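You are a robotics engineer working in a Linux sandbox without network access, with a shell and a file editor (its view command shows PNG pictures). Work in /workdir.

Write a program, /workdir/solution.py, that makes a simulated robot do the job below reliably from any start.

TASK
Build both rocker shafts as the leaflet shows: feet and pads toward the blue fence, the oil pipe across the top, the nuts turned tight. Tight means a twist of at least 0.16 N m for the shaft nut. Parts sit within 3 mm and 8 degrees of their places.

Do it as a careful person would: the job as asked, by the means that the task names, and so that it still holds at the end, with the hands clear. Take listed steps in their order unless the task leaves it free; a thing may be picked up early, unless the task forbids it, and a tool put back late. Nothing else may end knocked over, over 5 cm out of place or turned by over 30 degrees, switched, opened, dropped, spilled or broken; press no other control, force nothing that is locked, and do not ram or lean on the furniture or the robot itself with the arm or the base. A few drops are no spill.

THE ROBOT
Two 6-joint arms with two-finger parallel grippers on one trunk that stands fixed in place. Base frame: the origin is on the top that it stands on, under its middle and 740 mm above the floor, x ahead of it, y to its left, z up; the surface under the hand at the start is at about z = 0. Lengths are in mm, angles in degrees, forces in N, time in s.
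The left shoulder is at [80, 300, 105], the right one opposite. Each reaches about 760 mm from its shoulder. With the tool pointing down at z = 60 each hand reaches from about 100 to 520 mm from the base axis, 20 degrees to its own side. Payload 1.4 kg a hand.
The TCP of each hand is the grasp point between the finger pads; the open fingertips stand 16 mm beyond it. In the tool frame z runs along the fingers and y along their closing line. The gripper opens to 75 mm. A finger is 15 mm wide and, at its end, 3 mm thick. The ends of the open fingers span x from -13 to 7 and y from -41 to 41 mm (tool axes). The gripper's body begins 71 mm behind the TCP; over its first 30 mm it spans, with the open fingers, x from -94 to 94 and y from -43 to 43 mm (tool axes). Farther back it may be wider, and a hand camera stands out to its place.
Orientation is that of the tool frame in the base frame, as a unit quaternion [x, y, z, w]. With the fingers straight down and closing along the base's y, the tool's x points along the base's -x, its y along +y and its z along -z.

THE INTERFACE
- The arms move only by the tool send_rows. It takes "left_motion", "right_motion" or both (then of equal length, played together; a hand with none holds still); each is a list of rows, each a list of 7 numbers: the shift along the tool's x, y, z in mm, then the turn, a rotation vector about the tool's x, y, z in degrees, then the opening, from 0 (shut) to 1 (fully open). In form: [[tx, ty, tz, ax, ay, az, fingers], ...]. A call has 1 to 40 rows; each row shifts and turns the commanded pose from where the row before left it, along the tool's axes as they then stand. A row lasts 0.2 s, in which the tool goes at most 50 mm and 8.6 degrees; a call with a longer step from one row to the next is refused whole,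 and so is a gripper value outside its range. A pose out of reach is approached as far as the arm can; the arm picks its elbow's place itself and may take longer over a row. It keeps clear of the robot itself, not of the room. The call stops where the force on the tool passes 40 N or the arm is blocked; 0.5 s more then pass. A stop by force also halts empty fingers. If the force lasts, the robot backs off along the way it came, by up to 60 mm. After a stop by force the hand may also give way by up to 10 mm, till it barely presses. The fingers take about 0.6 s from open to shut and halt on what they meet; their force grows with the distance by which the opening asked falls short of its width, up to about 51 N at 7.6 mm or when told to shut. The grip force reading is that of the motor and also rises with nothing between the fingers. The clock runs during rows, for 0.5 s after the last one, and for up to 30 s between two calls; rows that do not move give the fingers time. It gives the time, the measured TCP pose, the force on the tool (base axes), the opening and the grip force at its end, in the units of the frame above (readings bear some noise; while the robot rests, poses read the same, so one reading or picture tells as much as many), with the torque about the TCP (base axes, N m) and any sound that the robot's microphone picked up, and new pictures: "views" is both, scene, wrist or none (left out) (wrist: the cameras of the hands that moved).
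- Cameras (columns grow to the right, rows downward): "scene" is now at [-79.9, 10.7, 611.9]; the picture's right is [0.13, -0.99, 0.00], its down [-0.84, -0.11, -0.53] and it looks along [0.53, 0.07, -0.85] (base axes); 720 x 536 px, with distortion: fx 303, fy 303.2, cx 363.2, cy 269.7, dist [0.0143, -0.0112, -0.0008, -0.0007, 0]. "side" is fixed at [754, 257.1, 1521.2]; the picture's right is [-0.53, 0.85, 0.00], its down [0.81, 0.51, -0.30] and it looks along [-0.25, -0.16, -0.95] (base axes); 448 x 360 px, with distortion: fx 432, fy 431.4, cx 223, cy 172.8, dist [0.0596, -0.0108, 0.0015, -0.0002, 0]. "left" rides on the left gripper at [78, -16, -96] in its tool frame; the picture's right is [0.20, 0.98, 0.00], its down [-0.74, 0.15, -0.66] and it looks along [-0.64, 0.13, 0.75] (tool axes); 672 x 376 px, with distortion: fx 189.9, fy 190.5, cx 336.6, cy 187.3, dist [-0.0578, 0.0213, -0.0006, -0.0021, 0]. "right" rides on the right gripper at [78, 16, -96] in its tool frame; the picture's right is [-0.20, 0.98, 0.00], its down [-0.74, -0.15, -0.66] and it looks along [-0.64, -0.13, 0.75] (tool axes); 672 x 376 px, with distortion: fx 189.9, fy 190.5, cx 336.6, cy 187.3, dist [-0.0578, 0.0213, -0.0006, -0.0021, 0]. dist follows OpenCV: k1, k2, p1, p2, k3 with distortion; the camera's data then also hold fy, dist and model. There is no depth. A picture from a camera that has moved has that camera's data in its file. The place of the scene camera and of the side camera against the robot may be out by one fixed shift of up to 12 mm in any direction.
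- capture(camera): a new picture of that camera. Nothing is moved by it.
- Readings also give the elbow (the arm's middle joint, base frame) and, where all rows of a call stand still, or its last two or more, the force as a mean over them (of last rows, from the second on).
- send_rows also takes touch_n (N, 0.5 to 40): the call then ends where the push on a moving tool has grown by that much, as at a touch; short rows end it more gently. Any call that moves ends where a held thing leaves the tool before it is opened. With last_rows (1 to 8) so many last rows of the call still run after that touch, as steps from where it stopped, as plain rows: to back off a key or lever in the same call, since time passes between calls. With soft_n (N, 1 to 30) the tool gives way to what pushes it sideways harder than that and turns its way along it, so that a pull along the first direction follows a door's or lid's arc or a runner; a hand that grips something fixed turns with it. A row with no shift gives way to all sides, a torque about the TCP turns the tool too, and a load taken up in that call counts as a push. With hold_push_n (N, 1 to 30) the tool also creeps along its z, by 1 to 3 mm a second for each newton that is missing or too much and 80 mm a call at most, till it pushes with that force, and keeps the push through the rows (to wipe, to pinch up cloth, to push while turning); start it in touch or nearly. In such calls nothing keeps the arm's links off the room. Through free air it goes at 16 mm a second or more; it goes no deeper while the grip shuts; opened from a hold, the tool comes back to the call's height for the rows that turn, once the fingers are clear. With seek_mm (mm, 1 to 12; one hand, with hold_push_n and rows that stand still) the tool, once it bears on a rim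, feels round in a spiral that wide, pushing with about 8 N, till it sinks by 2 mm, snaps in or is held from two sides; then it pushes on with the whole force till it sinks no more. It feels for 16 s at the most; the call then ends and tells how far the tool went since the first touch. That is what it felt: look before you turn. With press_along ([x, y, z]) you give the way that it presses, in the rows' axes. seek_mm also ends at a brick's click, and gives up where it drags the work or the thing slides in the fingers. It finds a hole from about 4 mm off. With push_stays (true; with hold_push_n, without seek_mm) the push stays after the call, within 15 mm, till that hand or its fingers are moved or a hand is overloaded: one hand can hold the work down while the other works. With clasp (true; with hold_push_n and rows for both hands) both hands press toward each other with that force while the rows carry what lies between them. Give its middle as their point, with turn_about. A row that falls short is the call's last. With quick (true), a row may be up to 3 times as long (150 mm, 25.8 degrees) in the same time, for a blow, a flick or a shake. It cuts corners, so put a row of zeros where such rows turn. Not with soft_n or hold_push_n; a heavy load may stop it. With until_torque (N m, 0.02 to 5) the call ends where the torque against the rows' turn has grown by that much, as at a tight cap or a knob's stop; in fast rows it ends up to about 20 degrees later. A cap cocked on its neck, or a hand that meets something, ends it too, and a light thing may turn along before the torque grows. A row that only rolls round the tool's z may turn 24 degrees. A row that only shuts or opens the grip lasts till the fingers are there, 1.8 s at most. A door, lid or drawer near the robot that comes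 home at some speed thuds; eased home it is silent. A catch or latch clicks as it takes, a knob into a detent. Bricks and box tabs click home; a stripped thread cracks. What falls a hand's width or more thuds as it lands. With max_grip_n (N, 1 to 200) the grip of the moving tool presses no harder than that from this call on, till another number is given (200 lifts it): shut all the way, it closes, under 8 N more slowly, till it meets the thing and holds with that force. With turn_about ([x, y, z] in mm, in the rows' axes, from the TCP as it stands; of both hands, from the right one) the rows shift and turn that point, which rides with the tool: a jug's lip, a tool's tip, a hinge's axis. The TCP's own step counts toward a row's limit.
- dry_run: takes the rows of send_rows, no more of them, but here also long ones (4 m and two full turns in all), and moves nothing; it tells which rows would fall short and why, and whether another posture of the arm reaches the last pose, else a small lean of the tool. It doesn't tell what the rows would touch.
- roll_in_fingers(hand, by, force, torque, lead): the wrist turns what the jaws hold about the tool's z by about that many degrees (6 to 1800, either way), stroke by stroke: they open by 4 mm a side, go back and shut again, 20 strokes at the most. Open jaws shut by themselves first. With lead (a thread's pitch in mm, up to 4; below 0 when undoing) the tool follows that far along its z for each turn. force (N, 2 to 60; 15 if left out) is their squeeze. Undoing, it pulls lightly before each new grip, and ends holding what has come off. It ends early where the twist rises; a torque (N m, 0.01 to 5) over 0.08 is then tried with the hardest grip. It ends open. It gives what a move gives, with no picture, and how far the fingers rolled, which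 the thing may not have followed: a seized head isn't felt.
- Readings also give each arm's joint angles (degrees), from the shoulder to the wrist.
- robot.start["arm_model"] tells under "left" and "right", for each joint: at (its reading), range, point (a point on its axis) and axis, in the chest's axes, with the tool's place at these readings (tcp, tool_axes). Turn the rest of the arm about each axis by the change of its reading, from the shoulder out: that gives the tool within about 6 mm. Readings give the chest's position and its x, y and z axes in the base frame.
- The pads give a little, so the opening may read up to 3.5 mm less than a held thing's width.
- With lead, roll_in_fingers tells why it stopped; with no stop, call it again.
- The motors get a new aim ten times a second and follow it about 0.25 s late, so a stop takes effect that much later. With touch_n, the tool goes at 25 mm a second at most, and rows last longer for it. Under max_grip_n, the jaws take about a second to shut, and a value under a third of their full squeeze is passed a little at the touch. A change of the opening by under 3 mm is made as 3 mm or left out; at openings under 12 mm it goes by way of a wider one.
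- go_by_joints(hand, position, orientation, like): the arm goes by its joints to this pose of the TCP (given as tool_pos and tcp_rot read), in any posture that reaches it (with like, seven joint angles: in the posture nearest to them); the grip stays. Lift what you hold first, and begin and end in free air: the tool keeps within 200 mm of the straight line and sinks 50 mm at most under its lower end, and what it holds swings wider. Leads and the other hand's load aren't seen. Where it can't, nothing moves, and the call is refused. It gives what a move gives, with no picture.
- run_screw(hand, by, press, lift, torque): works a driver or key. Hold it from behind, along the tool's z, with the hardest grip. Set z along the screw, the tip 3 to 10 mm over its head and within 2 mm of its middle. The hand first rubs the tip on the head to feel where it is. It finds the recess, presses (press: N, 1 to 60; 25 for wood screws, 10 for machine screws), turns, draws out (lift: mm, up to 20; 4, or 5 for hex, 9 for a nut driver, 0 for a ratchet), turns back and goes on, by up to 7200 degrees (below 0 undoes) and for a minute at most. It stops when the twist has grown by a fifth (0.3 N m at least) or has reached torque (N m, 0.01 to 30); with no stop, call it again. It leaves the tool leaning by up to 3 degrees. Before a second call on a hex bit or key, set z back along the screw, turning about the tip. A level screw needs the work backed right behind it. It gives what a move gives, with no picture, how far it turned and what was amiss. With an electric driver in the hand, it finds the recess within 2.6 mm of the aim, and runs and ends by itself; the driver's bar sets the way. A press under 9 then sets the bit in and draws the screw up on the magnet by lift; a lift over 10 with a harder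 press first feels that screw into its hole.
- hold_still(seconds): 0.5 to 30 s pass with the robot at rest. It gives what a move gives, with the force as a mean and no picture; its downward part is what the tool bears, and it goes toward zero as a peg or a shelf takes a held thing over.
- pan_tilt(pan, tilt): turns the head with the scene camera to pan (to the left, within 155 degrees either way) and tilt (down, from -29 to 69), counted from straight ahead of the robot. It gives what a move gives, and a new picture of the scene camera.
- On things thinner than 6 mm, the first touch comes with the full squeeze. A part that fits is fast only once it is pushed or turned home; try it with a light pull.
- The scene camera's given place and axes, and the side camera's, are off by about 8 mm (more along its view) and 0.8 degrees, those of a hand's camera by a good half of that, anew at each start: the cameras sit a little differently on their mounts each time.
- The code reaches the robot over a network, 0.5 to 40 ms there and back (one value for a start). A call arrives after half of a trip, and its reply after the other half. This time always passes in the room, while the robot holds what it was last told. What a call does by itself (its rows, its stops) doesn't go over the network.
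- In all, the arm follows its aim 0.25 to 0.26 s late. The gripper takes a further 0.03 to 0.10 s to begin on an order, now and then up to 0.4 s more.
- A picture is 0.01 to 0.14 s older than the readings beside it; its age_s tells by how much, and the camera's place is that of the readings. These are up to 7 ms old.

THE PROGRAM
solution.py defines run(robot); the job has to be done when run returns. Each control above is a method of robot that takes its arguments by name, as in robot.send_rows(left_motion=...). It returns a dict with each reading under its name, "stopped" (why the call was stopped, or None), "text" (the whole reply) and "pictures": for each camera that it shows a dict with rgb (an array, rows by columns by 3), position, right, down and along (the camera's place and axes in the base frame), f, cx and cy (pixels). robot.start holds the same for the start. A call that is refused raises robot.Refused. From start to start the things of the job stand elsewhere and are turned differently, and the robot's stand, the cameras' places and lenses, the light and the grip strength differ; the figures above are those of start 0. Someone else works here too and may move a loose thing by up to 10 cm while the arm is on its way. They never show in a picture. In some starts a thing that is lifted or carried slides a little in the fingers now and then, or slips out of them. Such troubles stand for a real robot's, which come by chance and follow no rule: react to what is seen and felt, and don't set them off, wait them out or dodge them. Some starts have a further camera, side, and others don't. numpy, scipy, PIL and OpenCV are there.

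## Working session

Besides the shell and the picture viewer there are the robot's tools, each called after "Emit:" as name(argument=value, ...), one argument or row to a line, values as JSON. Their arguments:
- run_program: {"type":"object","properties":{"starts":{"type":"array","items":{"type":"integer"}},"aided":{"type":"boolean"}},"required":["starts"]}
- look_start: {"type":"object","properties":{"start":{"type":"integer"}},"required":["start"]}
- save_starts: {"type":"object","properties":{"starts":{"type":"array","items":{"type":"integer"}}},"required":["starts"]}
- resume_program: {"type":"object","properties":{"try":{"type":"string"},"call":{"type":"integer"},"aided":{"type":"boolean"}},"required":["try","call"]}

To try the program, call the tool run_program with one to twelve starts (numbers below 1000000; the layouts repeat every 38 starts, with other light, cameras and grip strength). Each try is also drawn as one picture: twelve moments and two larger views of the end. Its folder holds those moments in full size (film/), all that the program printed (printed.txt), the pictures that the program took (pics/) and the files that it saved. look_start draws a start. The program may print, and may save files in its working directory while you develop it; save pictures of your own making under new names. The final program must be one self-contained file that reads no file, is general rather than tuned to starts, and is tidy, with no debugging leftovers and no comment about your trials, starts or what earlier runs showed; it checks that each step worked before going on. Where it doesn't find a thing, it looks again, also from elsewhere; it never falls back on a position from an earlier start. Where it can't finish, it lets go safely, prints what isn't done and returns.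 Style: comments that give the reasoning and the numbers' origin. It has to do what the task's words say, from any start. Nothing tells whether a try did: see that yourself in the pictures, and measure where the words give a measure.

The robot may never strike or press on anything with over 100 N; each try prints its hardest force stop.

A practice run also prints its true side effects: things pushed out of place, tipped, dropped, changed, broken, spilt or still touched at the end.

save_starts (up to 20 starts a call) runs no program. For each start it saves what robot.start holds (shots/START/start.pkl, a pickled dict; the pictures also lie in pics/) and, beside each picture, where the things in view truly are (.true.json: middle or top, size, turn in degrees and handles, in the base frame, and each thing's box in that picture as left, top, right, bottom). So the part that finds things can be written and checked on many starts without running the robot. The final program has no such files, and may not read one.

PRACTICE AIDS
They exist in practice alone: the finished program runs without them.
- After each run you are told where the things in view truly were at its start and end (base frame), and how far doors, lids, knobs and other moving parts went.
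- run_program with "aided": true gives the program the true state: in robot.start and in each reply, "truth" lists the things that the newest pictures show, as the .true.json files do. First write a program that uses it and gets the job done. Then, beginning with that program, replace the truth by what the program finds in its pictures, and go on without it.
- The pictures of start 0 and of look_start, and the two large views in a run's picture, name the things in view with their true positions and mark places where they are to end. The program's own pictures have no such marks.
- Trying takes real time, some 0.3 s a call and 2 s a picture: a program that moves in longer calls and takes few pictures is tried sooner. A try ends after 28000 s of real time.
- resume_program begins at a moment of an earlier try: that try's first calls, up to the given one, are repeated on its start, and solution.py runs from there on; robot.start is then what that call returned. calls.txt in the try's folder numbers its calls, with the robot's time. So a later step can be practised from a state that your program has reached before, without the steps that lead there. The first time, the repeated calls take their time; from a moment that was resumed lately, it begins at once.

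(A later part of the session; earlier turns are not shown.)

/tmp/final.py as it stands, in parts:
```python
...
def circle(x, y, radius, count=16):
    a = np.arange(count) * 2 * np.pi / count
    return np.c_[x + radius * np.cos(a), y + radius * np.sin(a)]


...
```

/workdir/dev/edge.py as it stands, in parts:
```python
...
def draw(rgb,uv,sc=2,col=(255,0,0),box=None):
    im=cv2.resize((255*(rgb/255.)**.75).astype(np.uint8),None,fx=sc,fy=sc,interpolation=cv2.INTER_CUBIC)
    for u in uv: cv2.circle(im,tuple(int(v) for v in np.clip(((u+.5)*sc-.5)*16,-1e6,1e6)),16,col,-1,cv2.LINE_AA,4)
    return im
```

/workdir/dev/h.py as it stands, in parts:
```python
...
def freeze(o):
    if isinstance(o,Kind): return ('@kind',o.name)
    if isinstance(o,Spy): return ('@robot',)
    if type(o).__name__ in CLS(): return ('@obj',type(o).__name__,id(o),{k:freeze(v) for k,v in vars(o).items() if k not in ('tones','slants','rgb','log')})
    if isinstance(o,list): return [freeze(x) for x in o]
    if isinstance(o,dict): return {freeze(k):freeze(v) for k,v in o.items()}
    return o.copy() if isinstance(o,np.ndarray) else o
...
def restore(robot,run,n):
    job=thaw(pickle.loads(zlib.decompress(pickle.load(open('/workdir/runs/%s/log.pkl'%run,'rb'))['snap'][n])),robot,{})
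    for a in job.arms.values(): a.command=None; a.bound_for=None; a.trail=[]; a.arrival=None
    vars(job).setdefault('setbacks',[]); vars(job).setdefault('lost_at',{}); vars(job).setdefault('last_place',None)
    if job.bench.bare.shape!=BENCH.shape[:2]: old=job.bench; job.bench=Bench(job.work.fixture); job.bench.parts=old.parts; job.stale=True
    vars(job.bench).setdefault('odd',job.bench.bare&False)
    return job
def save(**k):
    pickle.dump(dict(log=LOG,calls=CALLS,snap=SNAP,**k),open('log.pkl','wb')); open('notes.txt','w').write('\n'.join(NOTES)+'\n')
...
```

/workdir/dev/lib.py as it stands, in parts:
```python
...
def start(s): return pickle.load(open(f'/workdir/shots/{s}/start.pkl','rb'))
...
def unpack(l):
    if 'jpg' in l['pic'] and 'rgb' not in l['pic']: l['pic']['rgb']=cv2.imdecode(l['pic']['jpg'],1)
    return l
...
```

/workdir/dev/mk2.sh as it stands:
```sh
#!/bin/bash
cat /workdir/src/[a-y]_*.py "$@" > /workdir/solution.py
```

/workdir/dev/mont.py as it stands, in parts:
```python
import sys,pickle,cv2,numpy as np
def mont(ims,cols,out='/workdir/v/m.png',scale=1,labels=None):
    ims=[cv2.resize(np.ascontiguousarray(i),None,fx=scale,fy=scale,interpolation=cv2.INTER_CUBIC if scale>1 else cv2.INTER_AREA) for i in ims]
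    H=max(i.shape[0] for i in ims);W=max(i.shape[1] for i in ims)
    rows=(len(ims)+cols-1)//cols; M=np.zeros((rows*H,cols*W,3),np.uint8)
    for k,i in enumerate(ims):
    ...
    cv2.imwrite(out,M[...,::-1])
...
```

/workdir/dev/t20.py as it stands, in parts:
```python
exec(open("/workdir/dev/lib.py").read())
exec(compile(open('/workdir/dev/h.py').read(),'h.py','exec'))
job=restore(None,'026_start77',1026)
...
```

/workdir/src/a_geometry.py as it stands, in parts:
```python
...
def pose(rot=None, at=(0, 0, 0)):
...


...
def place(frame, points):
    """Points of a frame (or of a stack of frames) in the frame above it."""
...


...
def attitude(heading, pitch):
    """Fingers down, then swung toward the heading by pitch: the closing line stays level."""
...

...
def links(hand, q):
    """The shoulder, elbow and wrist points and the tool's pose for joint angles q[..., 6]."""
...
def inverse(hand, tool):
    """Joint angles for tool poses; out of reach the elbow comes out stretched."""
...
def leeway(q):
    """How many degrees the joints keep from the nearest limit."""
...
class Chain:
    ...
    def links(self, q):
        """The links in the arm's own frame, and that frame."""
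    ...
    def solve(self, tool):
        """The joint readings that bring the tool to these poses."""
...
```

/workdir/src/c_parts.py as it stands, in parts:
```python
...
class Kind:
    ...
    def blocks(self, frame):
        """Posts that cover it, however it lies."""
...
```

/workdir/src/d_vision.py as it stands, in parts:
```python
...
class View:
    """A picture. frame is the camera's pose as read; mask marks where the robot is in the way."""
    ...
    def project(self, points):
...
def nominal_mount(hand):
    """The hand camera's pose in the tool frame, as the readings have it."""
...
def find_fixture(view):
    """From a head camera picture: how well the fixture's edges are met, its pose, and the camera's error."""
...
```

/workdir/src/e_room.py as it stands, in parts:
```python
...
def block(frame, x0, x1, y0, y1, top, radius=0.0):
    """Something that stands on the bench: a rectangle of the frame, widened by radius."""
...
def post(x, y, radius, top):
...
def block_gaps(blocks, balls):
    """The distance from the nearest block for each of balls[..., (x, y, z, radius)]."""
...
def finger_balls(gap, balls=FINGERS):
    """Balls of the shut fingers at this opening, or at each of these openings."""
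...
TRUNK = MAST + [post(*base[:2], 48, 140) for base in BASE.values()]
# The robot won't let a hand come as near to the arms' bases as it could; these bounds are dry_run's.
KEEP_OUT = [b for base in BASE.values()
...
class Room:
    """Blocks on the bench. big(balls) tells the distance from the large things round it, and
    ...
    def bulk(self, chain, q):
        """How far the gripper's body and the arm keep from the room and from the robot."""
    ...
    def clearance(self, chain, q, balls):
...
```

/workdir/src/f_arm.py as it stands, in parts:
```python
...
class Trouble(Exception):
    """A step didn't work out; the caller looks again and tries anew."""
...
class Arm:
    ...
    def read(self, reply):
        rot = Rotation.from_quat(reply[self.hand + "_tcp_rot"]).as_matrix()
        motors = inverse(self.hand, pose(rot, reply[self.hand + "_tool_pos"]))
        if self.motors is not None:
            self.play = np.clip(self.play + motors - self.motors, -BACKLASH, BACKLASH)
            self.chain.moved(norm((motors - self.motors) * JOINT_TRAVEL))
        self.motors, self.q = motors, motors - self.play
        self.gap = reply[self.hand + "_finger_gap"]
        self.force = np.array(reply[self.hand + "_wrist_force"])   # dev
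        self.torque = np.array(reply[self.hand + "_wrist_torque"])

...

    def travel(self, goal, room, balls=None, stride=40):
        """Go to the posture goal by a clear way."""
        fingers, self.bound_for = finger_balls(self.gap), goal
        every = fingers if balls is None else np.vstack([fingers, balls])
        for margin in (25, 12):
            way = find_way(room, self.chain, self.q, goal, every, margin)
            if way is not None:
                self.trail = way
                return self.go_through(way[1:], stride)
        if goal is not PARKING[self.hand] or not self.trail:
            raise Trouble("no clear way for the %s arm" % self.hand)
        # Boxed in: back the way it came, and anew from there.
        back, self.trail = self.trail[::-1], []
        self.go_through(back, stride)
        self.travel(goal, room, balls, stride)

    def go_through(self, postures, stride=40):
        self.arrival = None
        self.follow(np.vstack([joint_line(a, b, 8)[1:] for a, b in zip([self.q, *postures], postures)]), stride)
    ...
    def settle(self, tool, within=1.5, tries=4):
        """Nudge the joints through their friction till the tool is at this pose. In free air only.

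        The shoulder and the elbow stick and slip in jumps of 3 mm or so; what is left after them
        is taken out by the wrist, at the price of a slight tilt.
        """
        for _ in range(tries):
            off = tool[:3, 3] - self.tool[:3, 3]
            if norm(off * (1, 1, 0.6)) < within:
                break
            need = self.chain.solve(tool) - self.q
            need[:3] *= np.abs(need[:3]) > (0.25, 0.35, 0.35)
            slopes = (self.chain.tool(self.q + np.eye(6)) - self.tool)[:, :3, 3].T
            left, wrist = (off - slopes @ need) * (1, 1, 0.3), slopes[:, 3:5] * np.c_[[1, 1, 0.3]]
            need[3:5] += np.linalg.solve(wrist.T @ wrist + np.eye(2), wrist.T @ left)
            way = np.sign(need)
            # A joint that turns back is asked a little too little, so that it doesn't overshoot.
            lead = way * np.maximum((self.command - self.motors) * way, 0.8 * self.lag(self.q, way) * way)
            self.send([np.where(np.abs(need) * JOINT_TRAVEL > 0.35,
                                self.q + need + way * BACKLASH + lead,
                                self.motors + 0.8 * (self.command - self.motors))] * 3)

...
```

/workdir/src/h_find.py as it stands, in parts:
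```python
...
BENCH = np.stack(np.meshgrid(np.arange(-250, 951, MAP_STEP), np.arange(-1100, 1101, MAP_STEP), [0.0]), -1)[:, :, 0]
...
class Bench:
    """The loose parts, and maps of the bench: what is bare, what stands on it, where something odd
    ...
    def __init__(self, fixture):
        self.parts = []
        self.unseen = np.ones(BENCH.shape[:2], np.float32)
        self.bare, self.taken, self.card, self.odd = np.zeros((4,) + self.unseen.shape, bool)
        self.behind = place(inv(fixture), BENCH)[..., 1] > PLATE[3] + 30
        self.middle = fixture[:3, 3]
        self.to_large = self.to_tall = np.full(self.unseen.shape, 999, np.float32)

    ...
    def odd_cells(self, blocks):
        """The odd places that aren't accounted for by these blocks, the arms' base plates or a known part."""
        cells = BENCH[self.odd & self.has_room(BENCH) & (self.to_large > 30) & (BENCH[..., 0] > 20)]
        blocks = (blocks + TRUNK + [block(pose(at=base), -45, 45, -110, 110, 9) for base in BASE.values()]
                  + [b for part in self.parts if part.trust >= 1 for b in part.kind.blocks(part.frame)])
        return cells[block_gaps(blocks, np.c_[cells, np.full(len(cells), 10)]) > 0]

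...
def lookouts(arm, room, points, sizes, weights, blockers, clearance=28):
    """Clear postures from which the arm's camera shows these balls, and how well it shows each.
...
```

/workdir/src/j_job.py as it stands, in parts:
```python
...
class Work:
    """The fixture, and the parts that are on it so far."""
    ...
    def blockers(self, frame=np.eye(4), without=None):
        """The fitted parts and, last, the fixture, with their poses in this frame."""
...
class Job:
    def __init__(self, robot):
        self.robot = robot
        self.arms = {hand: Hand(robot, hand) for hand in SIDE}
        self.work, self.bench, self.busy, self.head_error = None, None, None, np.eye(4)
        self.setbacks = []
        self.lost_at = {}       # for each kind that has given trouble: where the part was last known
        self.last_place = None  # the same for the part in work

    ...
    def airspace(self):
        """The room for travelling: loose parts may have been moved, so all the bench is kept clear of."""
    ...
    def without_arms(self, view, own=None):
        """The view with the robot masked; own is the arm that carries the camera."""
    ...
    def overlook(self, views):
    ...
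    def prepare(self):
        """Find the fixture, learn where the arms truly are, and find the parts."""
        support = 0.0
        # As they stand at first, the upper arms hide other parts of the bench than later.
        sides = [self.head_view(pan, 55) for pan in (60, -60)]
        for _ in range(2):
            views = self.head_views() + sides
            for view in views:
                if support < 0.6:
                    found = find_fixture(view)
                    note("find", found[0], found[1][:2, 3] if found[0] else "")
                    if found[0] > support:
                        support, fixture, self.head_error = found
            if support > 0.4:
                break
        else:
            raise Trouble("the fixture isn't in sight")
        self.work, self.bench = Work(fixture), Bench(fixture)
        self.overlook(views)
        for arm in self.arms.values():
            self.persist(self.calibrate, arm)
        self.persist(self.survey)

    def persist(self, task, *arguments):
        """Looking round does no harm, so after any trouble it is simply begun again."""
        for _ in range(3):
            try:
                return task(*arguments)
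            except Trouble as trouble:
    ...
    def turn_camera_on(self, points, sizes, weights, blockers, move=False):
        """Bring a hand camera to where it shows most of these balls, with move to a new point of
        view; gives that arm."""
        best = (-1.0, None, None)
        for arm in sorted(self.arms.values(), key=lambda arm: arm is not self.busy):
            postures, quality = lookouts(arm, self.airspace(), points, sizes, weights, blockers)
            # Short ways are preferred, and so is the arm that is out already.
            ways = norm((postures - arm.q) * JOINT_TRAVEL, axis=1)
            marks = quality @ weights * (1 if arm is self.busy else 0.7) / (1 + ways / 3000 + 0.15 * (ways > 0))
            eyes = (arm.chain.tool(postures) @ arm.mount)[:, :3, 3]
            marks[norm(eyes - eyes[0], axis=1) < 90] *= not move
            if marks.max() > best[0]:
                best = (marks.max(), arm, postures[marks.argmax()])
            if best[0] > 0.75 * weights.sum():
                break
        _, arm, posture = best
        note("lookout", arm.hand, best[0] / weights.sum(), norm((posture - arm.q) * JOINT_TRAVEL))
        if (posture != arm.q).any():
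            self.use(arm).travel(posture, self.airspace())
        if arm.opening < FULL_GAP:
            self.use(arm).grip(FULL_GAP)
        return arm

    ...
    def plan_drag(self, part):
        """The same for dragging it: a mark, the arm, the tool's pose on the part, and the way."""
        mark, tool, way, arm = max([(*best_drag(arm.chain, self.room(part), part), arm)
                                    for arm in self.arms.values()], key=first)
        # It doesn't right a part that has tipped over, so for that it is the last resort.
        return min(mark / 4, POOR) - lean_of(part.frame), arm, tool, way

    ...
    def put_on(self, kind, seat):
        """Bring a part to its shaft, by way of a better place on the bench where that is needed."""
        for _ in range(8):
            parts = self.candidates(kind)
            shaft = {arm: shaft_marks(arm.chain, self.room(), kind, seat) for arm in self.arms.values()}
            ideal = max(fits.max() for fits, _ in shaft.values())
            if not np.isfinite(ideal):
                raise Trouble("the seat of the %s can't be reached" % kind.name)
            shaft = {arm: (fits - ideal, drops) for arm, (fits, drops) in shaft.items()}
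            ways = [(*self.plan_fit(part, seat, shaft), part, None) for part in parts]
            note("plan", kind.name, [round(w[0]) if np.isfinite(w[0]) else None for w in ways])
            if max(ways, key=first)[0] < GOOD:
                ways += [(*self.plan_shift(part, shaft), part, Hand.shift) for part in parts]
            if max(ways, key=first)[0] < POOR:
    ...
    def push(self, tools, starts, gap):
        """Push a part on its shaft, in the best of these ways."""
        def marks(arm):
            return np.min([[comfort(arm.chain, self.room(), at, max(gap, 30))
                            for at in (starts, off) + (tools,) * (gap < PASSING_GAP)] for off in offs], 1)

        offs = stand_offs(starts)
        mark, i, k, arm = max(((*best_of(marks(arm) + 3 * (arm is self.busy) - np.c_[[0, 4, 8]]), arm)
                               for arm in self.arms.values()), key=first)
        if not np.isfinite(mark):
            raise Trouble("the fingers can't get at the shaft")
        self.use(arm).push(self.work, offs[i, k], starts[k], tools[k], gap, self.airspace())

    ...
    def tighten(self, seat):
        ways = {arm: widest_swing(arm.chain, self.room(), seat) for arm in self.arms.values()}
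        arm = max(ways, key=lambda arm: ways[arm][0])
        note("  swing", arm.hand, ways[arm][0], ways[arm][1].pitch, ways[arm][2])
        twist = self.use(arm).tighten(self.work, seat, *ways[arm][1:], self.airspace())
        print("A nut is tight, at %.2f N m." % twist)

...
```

Emit:
resume_program(
  try="037_start229",
  call=314,
)

```text
start 229: the program ran to its end; ended at 678 s after 27 calls; force stops 0; side effects: rs spacer1 is still touched; picture: runs/039_start229/film.png
truly, at the start (base frame, mm): shaft pedestal middle [263.0, 140.0, 11.0], turned 119.0 degrees; thrust washer middle [450.0, -127.0, 14.0], turned -90.0 degrees; inlet rocker middle [271.0, 421.0, 8.0], turned -134.0 degrees; spacer sleeve middle [117.0, -102.0, 12.0], turned 88.0 degrees; inlet rocker middle [526.0, 52.0, 8.0], turned 22.0 degrees; thrust washer middle [450.0, -189.0, 14.0], turned -90.0 degrees; shaft pedestal middle [347.0, -238.0, 11.0], turned -149.0 degrees; shaft pedestal middle [234.0, -265.0, 11.0], turned -22.0 degrees; thrust washer middle [450.0, -251.0, 14.0], turned -90.0 degrees; exhaust rocker middle [126.0, 75.0, 8.0], turned 126.0 degrees; spacer sleeve middle [659.0, -108.0, 12.0], turned 68.0 degrees; exhaust rocker middle [290.0, 287.0, 8.0], turned 167.0 degrees; thrust washer middle [450.0, -313.0, 14.0], turned -90.0 degrees; shaft pedestal middle [605.0, -270.0, 11.0], turned -88.0 degrees; oil pipe middle [264.0, -35.0, 12.0], turned 70.0 degrees; shaft nut middle [490.0, -49.0, 8.0], turned 14.0 degrees
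truly, at the end (base frame, mm): shaft pedestal middle [263.0, 140.0, 11.0], turned 119.0 degrees; inlet rocker middle [361.0, 123.0, 74.0], turned -90.0 degrees; spacer sleeve middle [360.0, 115.0, 94.0], turned -122.0 degrees; inlet rocker middle [526.0, 52.0, 8.0], turned 22.0 degrees; shaft pedestal middle [366.0, 115.0, 51.0], turned -90.0 degrees; shaft pedestal middle [234.0, -265.0, 11.0], turned -22.0 degrees; thrust washer middle [450.0, -251.0, 14.0], turned -90.0 degrees; exhaust rocker middle [361.0, -11.0, 74.0], turned -90.0 degrees; spacer sleeve middle [450.0, 9.0, 217.0], turned 56.0 degrees; exhaust rocker middle [290.0, 287.0, 8.0], turned 167.0 degrees; thrust washer middle [450.0, -313.0, 14.0], turned -90.0 degrees; shaft pedestal middle [366.0, -15.0, 51.0], turned -90.0 degrees; oil pipe middle [264.0, -35.0, 12.0], turned 70.0 degrees; shaft nut middle [518.0, -93.0, 8.0], turned 51.0 degrees
0 655.4 [658.7, -109.4, 72.2] [18.2, 63.7, 0.0, 26.5, 48.2, 92.1, 0.1] [8.7, 2.1, -0.1] [-0.02, 0.0, 0.03] None
3 661.1 [604.8, -59.2, 124.3] [25.8, 51.7, 0.0, 37.3, 49.9, 99.5, 8.7] [0.9, 0.4, -3.1] [0.0, -0.04, 0.02] None
4 664.4 [582.7, -41.8, 152.7] [28.9, 47.3, 0.0, 39.2, 51.6, 102.4, 12.6] [1.1, -0.6, -2.2] [0.02, -0.06, 0.1] None
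5 667.6 [557.9, -25.6, 180.4] [32.2, 43.0, 0.0, 40.9, 53.3, 105.7, 16.4] [0.7, -0.3, -3.0] [0.03, -0.06, 0.09] None
6 670.9 [531.0, -11.3, 213.4] [35.7, 37.8, 0.0, 43.3, 54.3, 109.1, 20.3] [6.5, 4.1, 1.7] [0.08, -0.03, 0.08] None
7 674.2 [491.4, -4.9, 215.5] [39.5, 31.5, 0.0, 52.1, 54.8, 112.6, 24.5] [6.7, 4.7, 3.7] [0.06, -0.02, 0.07] None
8 677.5 [451.6, -3.7, 213.6] [43.7, 26.1, 0.0, 59.6, 56.5, 116.9, 29.2] [5.3, 5.0, 2.9] [0.07, 0.02, 0.07] None
```

```bash
cd /workdir/dev; ls ../runs/039_start229/pics/*.png; export OMP_NUM_THREADS=1; cat > t46.py <<'E'
from lib import *
from PIL import Image
exec(compile(open('h.py').read(),'h.py','exec'))
j=restore(None,'037_start229',296); arm=j.arms['right']
outs=[]
fs=sorted(glob.glob('../runs/039_start229/pics/*_scene.json'))[-4:]; fr=sorted(glob.glob('../runs/039_start229/pics/*_right.json'))[-4:]
for a,b in zip(fs,fr):
    js=json.load(open(a))
    js['rgb']=np.array(Image.open(a[:-4]+'png').convert('RGB'))
    v=View(js); v.frame=v.frame@j.head_error
    jr=json.load(open(b)); jr['rgb']=np.zeros((376,672,3),np.uint8)
    arm.q=inverse('right',View(jr).frame@inv(nominal_mount('right')))
    tool=arm.tool; S=3
    print((tool@arm.mount)[:3,3], Room(j.work.blocks()).bulk(arm.chain,arm.q[None]))
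    im=cv2.resize((255*(js['rgb']/255)**0.6).astype(np.uint8),None,fx=S,fy=S,interpolation=cv2.INTER_CUBIC)
    def line(P,col):
        px=(v.project(np.array(P,float))+.5)*S; cv2.polylines(im,[px.astype(np.int32)],False,col,1)
        for p in px: cv2.circle(im,(int(p[0]),int(p[1])),3,col,-1)
    s,e,w,p,t,base=arm.chain.links(arm.q)
    line(place(base,np.array([s,e,w,p])),(255,0,0))
    line(place(tool,np.array([(-44,0,-166),(-44,0,-100)])),(0,255,0))
    line(place(tool,np.array([(8,-43,-80),(8,43,-80),(-94,43,-80),(-94,-43,-80),(8,-43,-80)])),(0,255,255))
    line(place(tool,np.array([(0,0,-108),(78,16,-96)])),(255,255,0))
    line(place(tool,np.array([(0,0,-70),(0,0,0)])),(255,0,255))
    outs.append(im[S*90:S*320,S*40:S*290])
Image.fromarray(np.vstack([np.hstack(outs[:2]),np.hstack(outs[2:])])).save('../v/m.png')
E
python t46.py
```

```text
../runs/039_start229/pics/359_right.png
../runs/039_start229/pics/361_scene.png
../runs/039_start229/pics/362_right.png
../runs/039_start229/pics/365_scene.png
../runs/039_start229/pics/366_right.png
../runs/039_start229/pics/369_scene.png
../runs/039_start229/pics/370_right.png
../runs/039_start229/pics/373_scene.png
../runs/039_start229/pics/374_right.png
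../runs/039_start229/pics/377_scene.png
../runs/039_start229/pics/378_right.png
../runs/039_start229/pics/381_scene.png
../runs/039_start229/pics/382_right.png
../runs/039_start229/pics/385_scene.png
../runs/039_start229/pics/386_right.png
[418.8 -17.5 193.8] [32.3]
[390.7   1.3 222.3] [38.9]
[350.8  12.1 226.5] [35.4]
[310.8  18.9 225.9] [48.8]
```

View /workdir/v/m.png

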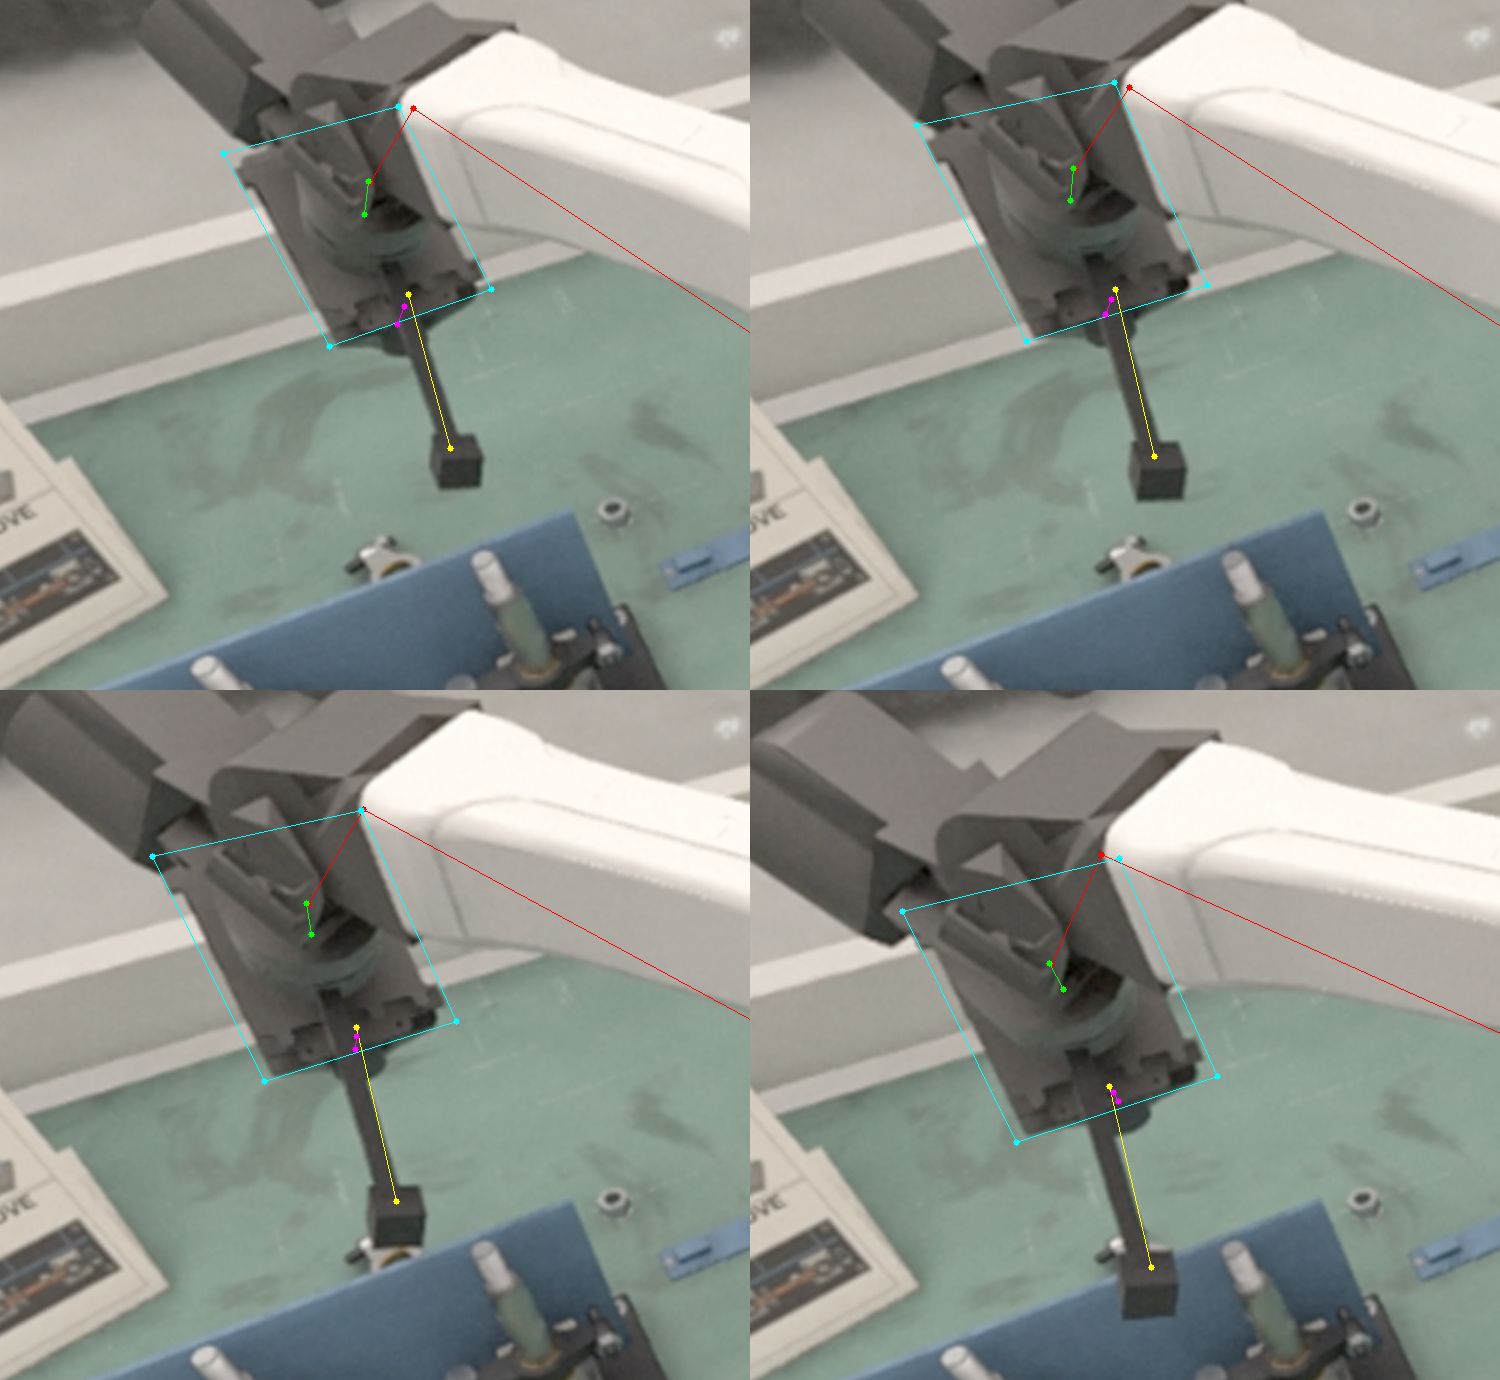

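```bash
cd /workdir/dev; ./px <<'EOF'
sub('src/f_arm.py','''    def travel(self, goal, room, balls=None, stride=40):
        """Go to the posture goal by a clear way."""''','''    def travel(self, goal, room, balls=None):
        """Go to the posture goal by a clear way."""''')
sub('src/f_arm.py','''        for margin in (25, 12):''','''        for margin in (35, 22, 12):''')
sub('src/f_arm.py','''                return self.go_through(way[1:], stride)''','''                return self.go_through(way[1:], 25 if margin > 12 else 15)''')
sub('src/f_arm.py','''        self.go_through(back, stride)
        self.travel(goal, room, balls, stride)

    def go_through(self, postures, stride=40):
''','''        self.go_through(back, 15)
        self.travel(goal, room, balls)

    def go_through(self, postures, stride=25):
        """The soft joints swing out at corners, by about as much as the arm goes in a row."""
''')
sub('src/f_arm.py','''"_wrist_force"])   # dev''','''"_wrist_force"])''')
sub('src/f_arm.py','''            if norm(off * (1, 1, 0.6)) < within:
                break''','''            # Friction alone reads up to 14 N; more is a touch, against which nudging would only press.
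            if norm(off * (1, 1, 0.6)) < within or norm(self.force) > 16:
                break''')
EOF
grep -n "travel(\|go_through(" ../src/*.py; cat ../runs/037_start239/notes.txt | cut -c1-160 | tail -40; cat all.sh; sed -n 1,200p sim.py | head -120
```

```text
../src/f_arm.py:125:    def travel(self, goal, room, balls=None):
../src/f_arm.py:133:                return self.go_through(way[1:], 25 if margin > 12 else 15)
../src/f_arm.py:138:        self.go_through(back, 15)
../src/f_arm.py:139:        self.travel(goal, room, balls)
../src/f_arm.py:141:    def go_through(self, postures, stride=25):
../src/f_arm.py:148:        self.travel(self.postures(tool[None], slack)[0], room, balls)
../src/f_arm.py:157:            self.go_through([there], 10)
../src/j_job.py:93:            self.busy.travel(PARKING[self.busy.hand], self.airspace(), self.busy.load_balls())
../src/j_job.py:119:            arm.go_through([np.r_[arm.q[0], RAISED[1:]], RAISED])
../src/j_job.py:123:            arm.go_through([np.r_[PARKING[arm.hand][0], RAISED[1:]], PARKING[arm.hand]])
../src/j_job.py:184:            self.use(arm).travel(postures.pop(np.argmax(marks)), self.airspace())
../src/j_job.py:213:            self.use(arm).travel(posture, self.airspace())
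  15 p6   find 0.71 [428.1 346.9]
  15 p6     found was(233,27)1.16 ped(120,-22)1.15 was(278,70)1.14 was(322,114)1.10 ped(252,348)1.04 was(366,158)1.03 sle(138,236)1.02 was(319,466)0.87 exh(388,
  15 p6     found was(232,28)1.17 ped(118,-20)1.16 was(276,71)1.15 was(320,115)1.10 ped(251,350)1.05 was(365,159)1.03 sle(136,238)0.98 ped(501,220)0.85 sle(332,
  15 p6     found was(235,25)1.16 ped(121,-23)1.14 was(279,69)1.12 was(322,112)1.10 ped(253,345)1.06 was(366,156)1.06 sle(139,235)0.99 ped(502,217)0.82 nut(636,
  15 p6     found ped(116,-21)1.19 was(229,27)1.19 was(273,71)1.15 was(318,114)1.10 ped(249,349)1.06 was(362,158)1.06 sle(134,237)1.00 ped(498,219)0.88 sle(330,
  15 p6     found was(234,23)1.18 was(277,67)1.16 ped(120,-25)1.13 was(321,110)1.12
  15 p6     found ped(116,-21)1.19 was(229,27)1.17 was(274,71)1.15 was(318,114)1.09 ped(249,349)1.05 was(362,158)1.05 sle(134,237)0.99 ped(498,219)0.85 sle(330,
  15 p6     found was(234,23)1.18 was(277,67)1.15 was(321,110)1.12 ped(120,-25)1.12
  15 p6   calibrate left 11
  18 p7     fixture [ 2.2  4.7 -4.5 -0.4 -2.9 -2.1] 0.75 356
  20 p8     fixture [ 1.3 -2.9 -0.3 -0.6  0.4  0. ] 0.73 265
  22 p9     fixture [ 0.2 -0.5  1.4 -0.2  0.1  0. ] 0.75 286
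  22 p9     found pip(263,498)1.42 ped(254,348)1.27 sle(334,400)1.07 sle(141,238)0.99 nut(402,459)0.95
  24 p10    fixture [-0.1 -0.   0.5 -0.3  0.  -0. ] 0.73 349
  24 p10    found was(322,114)1.23 was(366,158)1.21 was(279,71)1.20 was(235,27)1.13 ped(121,-23)0.97
  26 p11    fixture [ 0.2  1.7 -0.  -0.2  0.1 -0.2] 0.75 378
  26 p11    found exh(577,517)1.12 nut(610,560)0.93
  26 p11  calibrate right 1
  30 p12    fixture [0. 0. 0. 0. 0. 0.] 0.00 0
  30 p12  TROUBLE the right hand's camera doesn't find the fixture
  33 p12  calibrate right 1
  35 p13    fixture [0. 0. 0. 0. 0. 0.] 0.00 0
  35 p13  TROUBLE the right hand's camera doesn't find the fixture
  38 p13  calibrate right 1
  40 p14    fixture [0. 0. 0. 0. 0. 0.] 0.00 0
  40 p14  TROUBLE the right hand's camera doesn't find the fixture
  43 p14  calibrate right 1
  45 p15    fixture [0. 0. 0. 0. 0. 0.] 0.00 0
#!/bin/bash
cd /workdir/dev; export OMP_NUM_THREADS=1
echo "$@" | tr ' ' '\n' | xargs -P 2 -I{} sh -c 'python t12.py {} > /tmp/sim{}.txt 2>&1'
# kinematic stand-in for the robot: no physics, no pictures
class Sim:
    class Refused(Exception): pass
    def __init__(s,st):
        s.start=st; s.job=None; s.t=0; s.strokes=0; s.rows=0; s.pics=0; s.gap={h:75. for h in SIDE}
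        s.m={h:inverse(h,pose(Rotation.from_quat(st[h+'_tcp_rot']).as_matrix(),st[h+'_tool_pos'])) for h in SIDE}; s.c={h:forward(h,s.m[h]) for h in SIDE}
    def reply(s,stopped=None):
        o=dict(stopped=stopped,clock=s.t,text='',pictures={})
        for h in SIDE:
            T=forward(h,s.m[h]); o.update({h+'_tool_pos':T[:3,3],h+'_tcp_rot':Rotation.from_matrix(T[:3,:3]).as_quat(),h+'_finger_gap':s.gap[h],h+'_wrist_force':[0,0,0],h+'_wrist_torque':[0,0,0.6 if s.strokes>=19 else 0.1]})
        return o
    def go_by_joints(s,hand,position,orientation,like): s.c[hand]=pose(Rotation.from_quat(orientation).as_matrix(),position); s.t+=0.7; return s.reply()
    def send_rows(s,until_torque=None,**k):
        for h in SIDE:
            a=s.job.arms[h]
            for r in k.get(h+'_motion',()):
                assert norm(r[:3])<=50 and norm(r[3:6])<=8.6 and 0<=r[6]<=1,r
                s.c[h]=s.c[h]@nudge(r[:6]); c=inverse(h,s.c[h]); s.m[h]=np.clip(s.m[h],c-a.lag(c,np.ones(6)),c-a.lag(c,-np.ones(6))); s.gap[h]=r[6]*75 if r[6] else getattr(a,'expect',a.width)-1; s.t+=0.2; s.rows+=1
        s.t+=0.5
        if until_torque:
            s.strokes=s.strokes%19+1
            if s.strokes==19: return s.reply('torque')
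        return s.reply()
    def capture(s,camera): s.pics+=1; return dict(pictures={camera:s.start['pictures'][camera]})
    def pan_tilt(s,pan,tilt):
        o=s.reply(); o['pictures']['scene']=s.start['pictures']['scene']; return o
NAME={'shaft pedestal':PEDESTAL,'thrust washer':WASHER,'inlet rocker':INLET,'exhaust rocker':EXHAUST,'spacer sleeve':SLEEVE,'oil pipe':PIPE,'shaft nut':NUT}
OFF={PEDESTAL:(0,6.2),INLET:(-8,1),EXHAUST:(-4,1)}
def true_parts(s):
    out=[]
    for t in ALLT[s%38]:
        k=NAME[t['name']]; o=OFF.get(k,(0,0)); out.append(Part(k,flat(*t['centre'][:2],t['foot_top_z'][0],t['yaw']+30*(k is NUT))@flat(-o[0],-o[1]),1.3))
    return out
def blind(s):
    global find_fixture
    F=pickle.load(open('/workdir/dev/fixtures.pkl','rb'))[s]
    find_fixture=lambda v:(0.8,F,np.eye(4))
    Fit.search=lambda s,*a,**k:s
    def refine(s,*a,**k):
        s.support,s.count=0.8,100
        return s
    Fit.refine=refine
    V=View(start(0)['pictures']['left'])
    def look(s): s.robot.r.pics+=1; V.frame=s.tool@s.mount; return V
    Arm.look=look
    globals()['colour_doubt']=lambda *a:0
    def see_nut(s,work,frame,spread): return shifted(frame,(0,0,5)) if spread>4 else shifted(frame,(0,0,158-frame[2,3])) if s.robot.r.strokes>=19 else frame
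    Hand.see_nut=see_nut
    def take_in(b,view,c):
        if not hasattr(b,'done'):
            b.done=1; b.parts=true_parts(s); n=[p for p in b.parts if p.kind is NUT][0]
            for d in np.random.default_rng(0).uniform(-120,120,(200,2)):
                p=Part(NUT,shifted(n.frame,(*d,0)),1.3); x=np.array([[*p.frame[:2,3],0,40]])
                if JOB[0].room().gaps(x,False)[0]>0 and p.frame[0,3]>120: b.parts.append(p); break
    Bench.take_in=take_in
    def head_views(j):
        if not hasattr(j,'v0'): j.v0=j.head_view(0,0)
        _hv(j); return [j.v0]
    _hv=Job.head_views; Job.head_views=head_views
    _init=Job.__init__
    def init(j,r): _init(j,r); r.r.job=j; JOB[:]=[j]
    Job.__init__=init
    _pick=Hand.pick_up
    def pick(a,kind,hold,width=None): a.expect=a.width=width or 17; _pick(a,kind,hold,width); del a.expect
    Hand.pick_up=pick
    _sv=Job.survey
    def survey(j,kind=None):
        for p in j.bench.parts: p.trust=1.3
        _sv(j,kind)
    Job.survey=survey
    _shift=Hand.shift
    def shift(a,part,pinches,k,goal,room):
        out=_shift(a,part,pinches,k,goal,room); JOB[0].bench.parts.append(Part(part.kind,flat(*goal[:2,3],0,yaw_of(goal)),2.0)); return out
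    Hand.shift=shift
    def drag(a,part,tool,way,room,_d=Hand.drag):
        out=_d(a,part,tool,way,room); JOB[0].bench.parts.append(Part(part.kind,out,2.0)); return out
    Hand.drag=drag
    def is_bare(b,balls):
        w=np.array([p.frame[:3,3] for p in true_parts(s) if p.kind is WASHER]); return (norm(balls[:,None,:3]-w,axis=2).min(1)>balls[:,3]+45)&(block_gaps(KEEP_OUT+MAST,balls)>0)
    Bench.is_bare=is_bare
    Job.examine=lambda j,kind,spots:None
    def step(j,kind,shaft,_s=Job.step):
        globals()['TRIES']=1
        try: _s(j,kind,shaft)
        except Trouble: j.recover(); j.work.add(Part(kind,j.work.seat(kind,shaft)),shaft)
    Job.step=step
```

```bash
cd /workdir/dev; export OMP_NUM_THREADS=1; cat > t47.py <<'E'
from lib import *
exec(compile(open('h.py').read(),'h.py','exec'))
L=pickle.load(open('../runs/037_start239/log.pkl','rb'))
st=start(11)
class Rep:
    Refused=Exception
    def __init__(s): s.start=st
j=Job(Rep())
outs={c['n']:c['out'] for c in L['calls']}
views=[]
for l in L['log'][:7]:
    for a in j.arms.values(): a.motors=None; a.read(outs[l['n']])
    views.append(j.without_arms(View(unpack(l)['pic'])))
views=views[2:]+views[:2]
views=[views[2],views[3],views[4],views[0],views[1],views[5],views[6]]
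sup,F,j.head_error=find_fixture(views[0]); print(sup,F)
j.work,j.bench=Work(F),Bench(F); CALLS.append(dict(n=0)); j.overlook(views)
pickle.dump(freeze(j),open('/tmp/j239.pkl','wb')) if 0 else 0
arm=j.arms['right']
points = place(F, np.array([(x, y, z) for x in (-110, 0, 100) for y, z in ((-40, 17), (27, 145), (27, 17), (-12, 90))], float))
count=20000
around = points[draw.choice(len(points), count)]
q = arm.chain.solve(pose(attitude(draw.uniform(-180, 180, count), draw.uniform(0, 50, count)), around + draw.uniform((-220, -220, 20), (220, 220, 230), (count, 3))))
ahead = np.abs(q[:, 0] * SIDE[arm.hand] - 8) < 96
q=q[ahead & (leeway(q) > 5)]; print(len(q))
c=j.airspace().clearance(arm.chain,q,finger_balls(FULL_GAP)); print(np.sort(c)[::-1][:30],(c>45).sum(),(c>28).sum())
for cl in (45,28):
    P,Q=lookouts(arm,j.airspace(),points,5,np.ones(12),j.work.blockers(),cl); print(len(P),(Q>0).sum(1), np.round(Q.sum(1),1))
E
python t47.py
```

```text
0.7108646707688762 [[ -0.7   0.7   0.  428.1]
 [ -0.7  -0.7   0.  346.9]
 [  0.    0.    1.    0. ]
 [  0.    0.    0.    1. ]]
263
[-23.3 -24.8 -28.2 -30.3 -31.9 -32.2 -33.2 -34.4 -34.7 -34.7 -35.3 -35.9 -36.6 -36.6 -36.8 -37.2 -37.3 -37.5 -37.5 -37.6 -38.1 -38.1 -38.6 -38.7 -38.8 -38.8 -39.1 -39.1 -39.4 -39.5] 0 0
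1 [0] [0.]
1 [0] [0.]
```

```bash
cd /workdir/dev; export OMP_NUM_THREADS=1; cat >> t47.py <<'E'
R=j.airspace()
for name,room in (('nobig',Room(R.blocks)),('none',Room([post(0,0,1,0)]))):
    print(name,np.sort(room.clearance(arm.chain,q,finger_balls(FULL_GAP)))[::-1][:10])
print(q[:5], arm.chain.tool(q[:5])[:,:3,3])
b=j.bench
im=np.zeros(b.bare.shape+(3,),np.uint8); im[b.bare]=(0,120,0); im[b.taken&~b.bare]=(120,120,120); im[b.to_large<0]=(255,200,0); im[b.to_tall<0]=(255,0,0)
im=cv2.resize(im.transpose(1,0,2)[::-1,::-1],None,fx=4,fy=4,interpolation=cv2.INTER_NEAREST)
from PIL import Image
top=np.hstack([cv2.resize(unpack(L['log'][k])['pic']['rgb'],None,fx=.6,fy=.6) for k in (2,4)])
M=np.zeros((im.shape[0]+top.shape[0],max(im.shape[1],top.shape[1]),3),np.uint8); M[:im.shape[0],:im.shape[1]]=im; M[im.shape[0]:,:top.shape[1]]=top
Image.fromarray(M).save('../v/m.png')
E
python t47.py
```

```text
0.7108646707688762 [[ -0.7   0.7   0.  428.1]
 [ -0.7  -0.7   0.  346.9]
 [  0.    0.    1.    0. ]
 [  0.    0.    0.    1. ]]
263
[-23.3 -24.8 -28.2 -30.3 -31.9 -32.2 -33.2 -34.4 -34.7 -34.7 -35.3 -35.9 -36.6 -36.6 -36.8 -37.2 -37.3 -37.5 -37.5 -37.6 -38.1 -38.1 -38.6 -38.7 -38.8 -38.8 -39.1 -39.1 -39.4 -39.5] 0 0
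1 [0] [0.]
1 [0] [0.]
nobig [98.  97.8 96.7 96.6 96.3 96.  95.9 95.9 95.5 95.4]
none [99. 99. 99. 99. 99. 99. 99. 99. 99. 99.]
[[ 82.8  43.4  48.3  71.6   3.   10.4]
 [ 65.2  41.1  67.   25.8  -1.5  -1.4]
 [ 67.1  32.3  54.8  62.1   8.8  14.7]
 [ 53.7  27.6  59.6  42.4   0.2   0.2]
 [ 70.2  48.7  52.1  49.6  -9.5 -16.7]] [[120.5 171.1 103.2]
 [302.7 233.7  80.9]
 [263.4 144.3 169. ]
 [380.2 135.7 219.7]
 [232.2 223.   57.7]]
```

View /workdir/v/m.png

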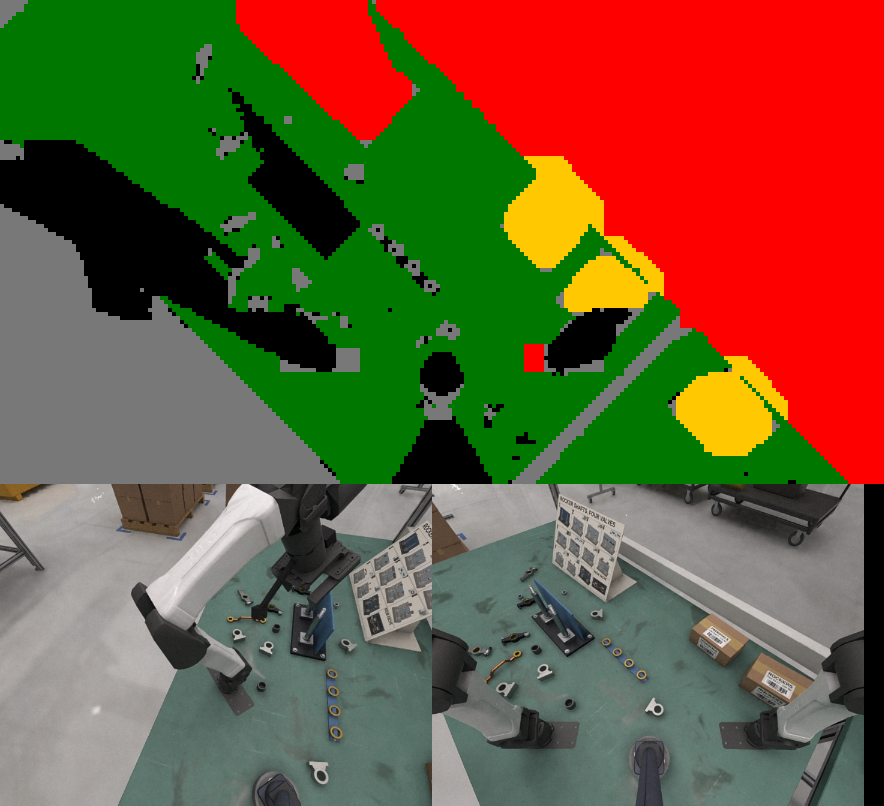

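```bash
cd /workdir/dev; ./px <<'EOF'
sub('src/e_room.py','''# The robot won't let a hand''','''BASE_PLATES = [block(pose(at=base), -45, 45, -110, 110, 9) for base in BASE.values()]
# The robot won't let a hand''')
sub('src/h_find.py','''        self.behind = place(inv(fixture), BENCH)[..., 1] > PLATE[3] + 30
''','''        # Large things stand behind the fixture; where that is turned, the robot's own feet do too.
        self.behind = ((place(inv(fixture), BENCH)[..., 1] > PLATE[3] + 30)
                       & (block_gaps(TRUNK + BASE_PLATES, BENCH @ np.eye(3, 4)) > 25))
''')
sub('src/h_find.py','''        blocks = (blocks + TRUNK + [block(pose(at=base), -45, 45, -110, 110, 9) for base in BASE.values()]
''','''        blocks = (blocks + TRUNK + BASE_PLATES
''')
sub('src/j_job.py','''        self.setbacks = []
''','''        self.workers = []       # the arms that know where they truly are
        self.setbacks = []
''')
sub('src/j_job.py','''            self.persist(self.calibrate, arm)
''','''            try:
                self.persist(self.calibrate, arm)
                self.workers.append(arm)
            except Trouble as trouble:
                print("The %s arm isn't used, as %s." % (arm.hand, trouble))
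        if not self.workers:
            raise Trouble("neither arm can be used")
''')
sub('src/j_job.py','''for arm in sorted(self.arms.values(), key=lambda arm: arm is not self.busy)''','''for arm in sorted(self.workers, key=lambda arm: arm is not self.busy)''')
sub('src/j_job.py','''                                    for arm in self.arms.values()], key=first)''','''                                    for arm in self.workers], key=first)''')
sub('src/j_job.py','''kind, seat) for arm in self.arms.values()}
            ideal''','''kind, seat) for arm in self.workers}
            ideal''')
sub('src/j_job.py','''                               for arm in self.arms.values()), key=first)''','''                               for arm in self.workers), key=first)''')
sub('src/j_job.py','''self.room(), seat) for arm in self.arms.values()}''','''self.room(), seat) for arm in self.workers}''')
sub('dev/h.py','''    vars(job.bench).setdefault('odd',''','''    vars(job).setdefault('workers',list(job.arms.values()))
    vars(job.bench).setdefault('odd',''')
EOF
grep -n "self.arms" ../src/j_job.py; export OMP_NUM_THREADS=1; python t47.py | cut -c1-250 | head -12
```

```text
75:        self.arms = {hand: Hand(robot, hand) for hand in SIDE}
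107:        for arm in self.arms.values():
118:        for arm in self.arms.values():
122:        for arm in self.arms.values():
159:        for arm in self.arms.values():
0.7108646707688762 [[ -0.7   0.7   0.  428.1]
 [ -0.7  -0.7   0.  346.9]
 [  0.    0.    1.    0. ]
 [  0.    0.    0.    1. ]]
263
[74.8 74.6 74.1 73.9 73.8 73.8 73.  72.9 72.7 71.8 71.7 71.6 71.6 71.5 71.4 71.4 71.4 71.4 71.3 71.2 70.9 70.8 70.8 70.6 70.5 70.2 70.1 69.9 69.8 69.7] 148 177
121 [0 4 3 2 3 3 3 3 2 3 2 2 3 3 1 3 2 1 3 3 4 2 3 2 3 1 3 2 3 1 3 2 1 1 0 2 3 2 2 1 0 3 2 3 2 1 1 1 1 1 0 1 0 1 2 1 0 1 0 0 1 0 1 1 0 0 1 1 0 0 0 0 0 0 0 0 0 0 0 0 0 0 0 0 0 0 0 0 0 0 0 0 0 0 0 0 0 0 0
 0 0 0 0 0 0 0 0 0 0 0 0 0 0 0 0 0 0 0 0 0 0] [0.  2.6 1.9 0.6 1.4 1.3 1.3 1.1 0.5 1.  1.  1.  1.  1.  0.3 0.9 0.8 0.2 0.8 0.8 0.7 0.3 0.7 0.2 0.7 0.6 0.6 0.2 0.6 0.1 0.6 0.5 0.5 0.4 0.  0.4 0.3 0.3 0.3 0.3 0.  0.2 0.2 0.2 0.2 0.  0.  0.2 0.2
 0.2 0.  0.2 0.  0.2 0.2 0.1 0.  0.1 0.  0.  0.1 0.  0.1 0.1 0.  0.  0.  0.  0.  0.  0.  0.  0.  0.  0.  0.  0.  0.  0.  0.  0.  0.  0.  0.  0.  0.  0.  0.  0.  0.  0.  0.  0.  0.  0.  0.  0.  0.
 0.  0.  0.  0.  0.  0.  0.  0.  0.  0.  0.  0.  0.  0.  0.  0.  0.  0.  0.  0.  0.  0.  0. ]
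121 [0 3 3 4 3 2 3 3 2 4 2 3 2 3 2 0 2 2 2 3 4 2 2 2 2 2 4 1 1 2 2 3 3 2 2 1 2 3 1 3 2 0 0 2 2 2 0 0 2 3 2 2 1 2 0 0 0 2 0 0 1 0 0 2 2 2 1 2 1 0 2 2 2 0 0 1 0 0 1 0 1 1 0 0 0 1 1 0 0 1 0 0 0 0 0 0 0 0 0
 0 0 0 0 0 0 0 0 0 0 0 0 0 0 0 0 0 0 0 0 0 0] [0.  1.8 1.8 1.8 1.8 0.8 1.5 1.4 1.4 1.4 1.4 1.2 0.4 1.2 0.6 0.  0.4 1.1 0.4 1.  1.  1.  0.3 0.4 0.9 0.8 0.8 0.8 0.2 0.7 0.7 0.7 0.7 0.6 0.6 0.6 0.6 0.6 0.1 0.6 0.5 0.  0.  0.4 0.1 0.4 0.  0.  0.4
```

```bash
cd /workdir/dev; cat e15.py; ./mk2.sh h.py e15.py; python -c "import ast;ast.parse(open('/workdir/solution.py').read())"
```

```text
(no output)
```

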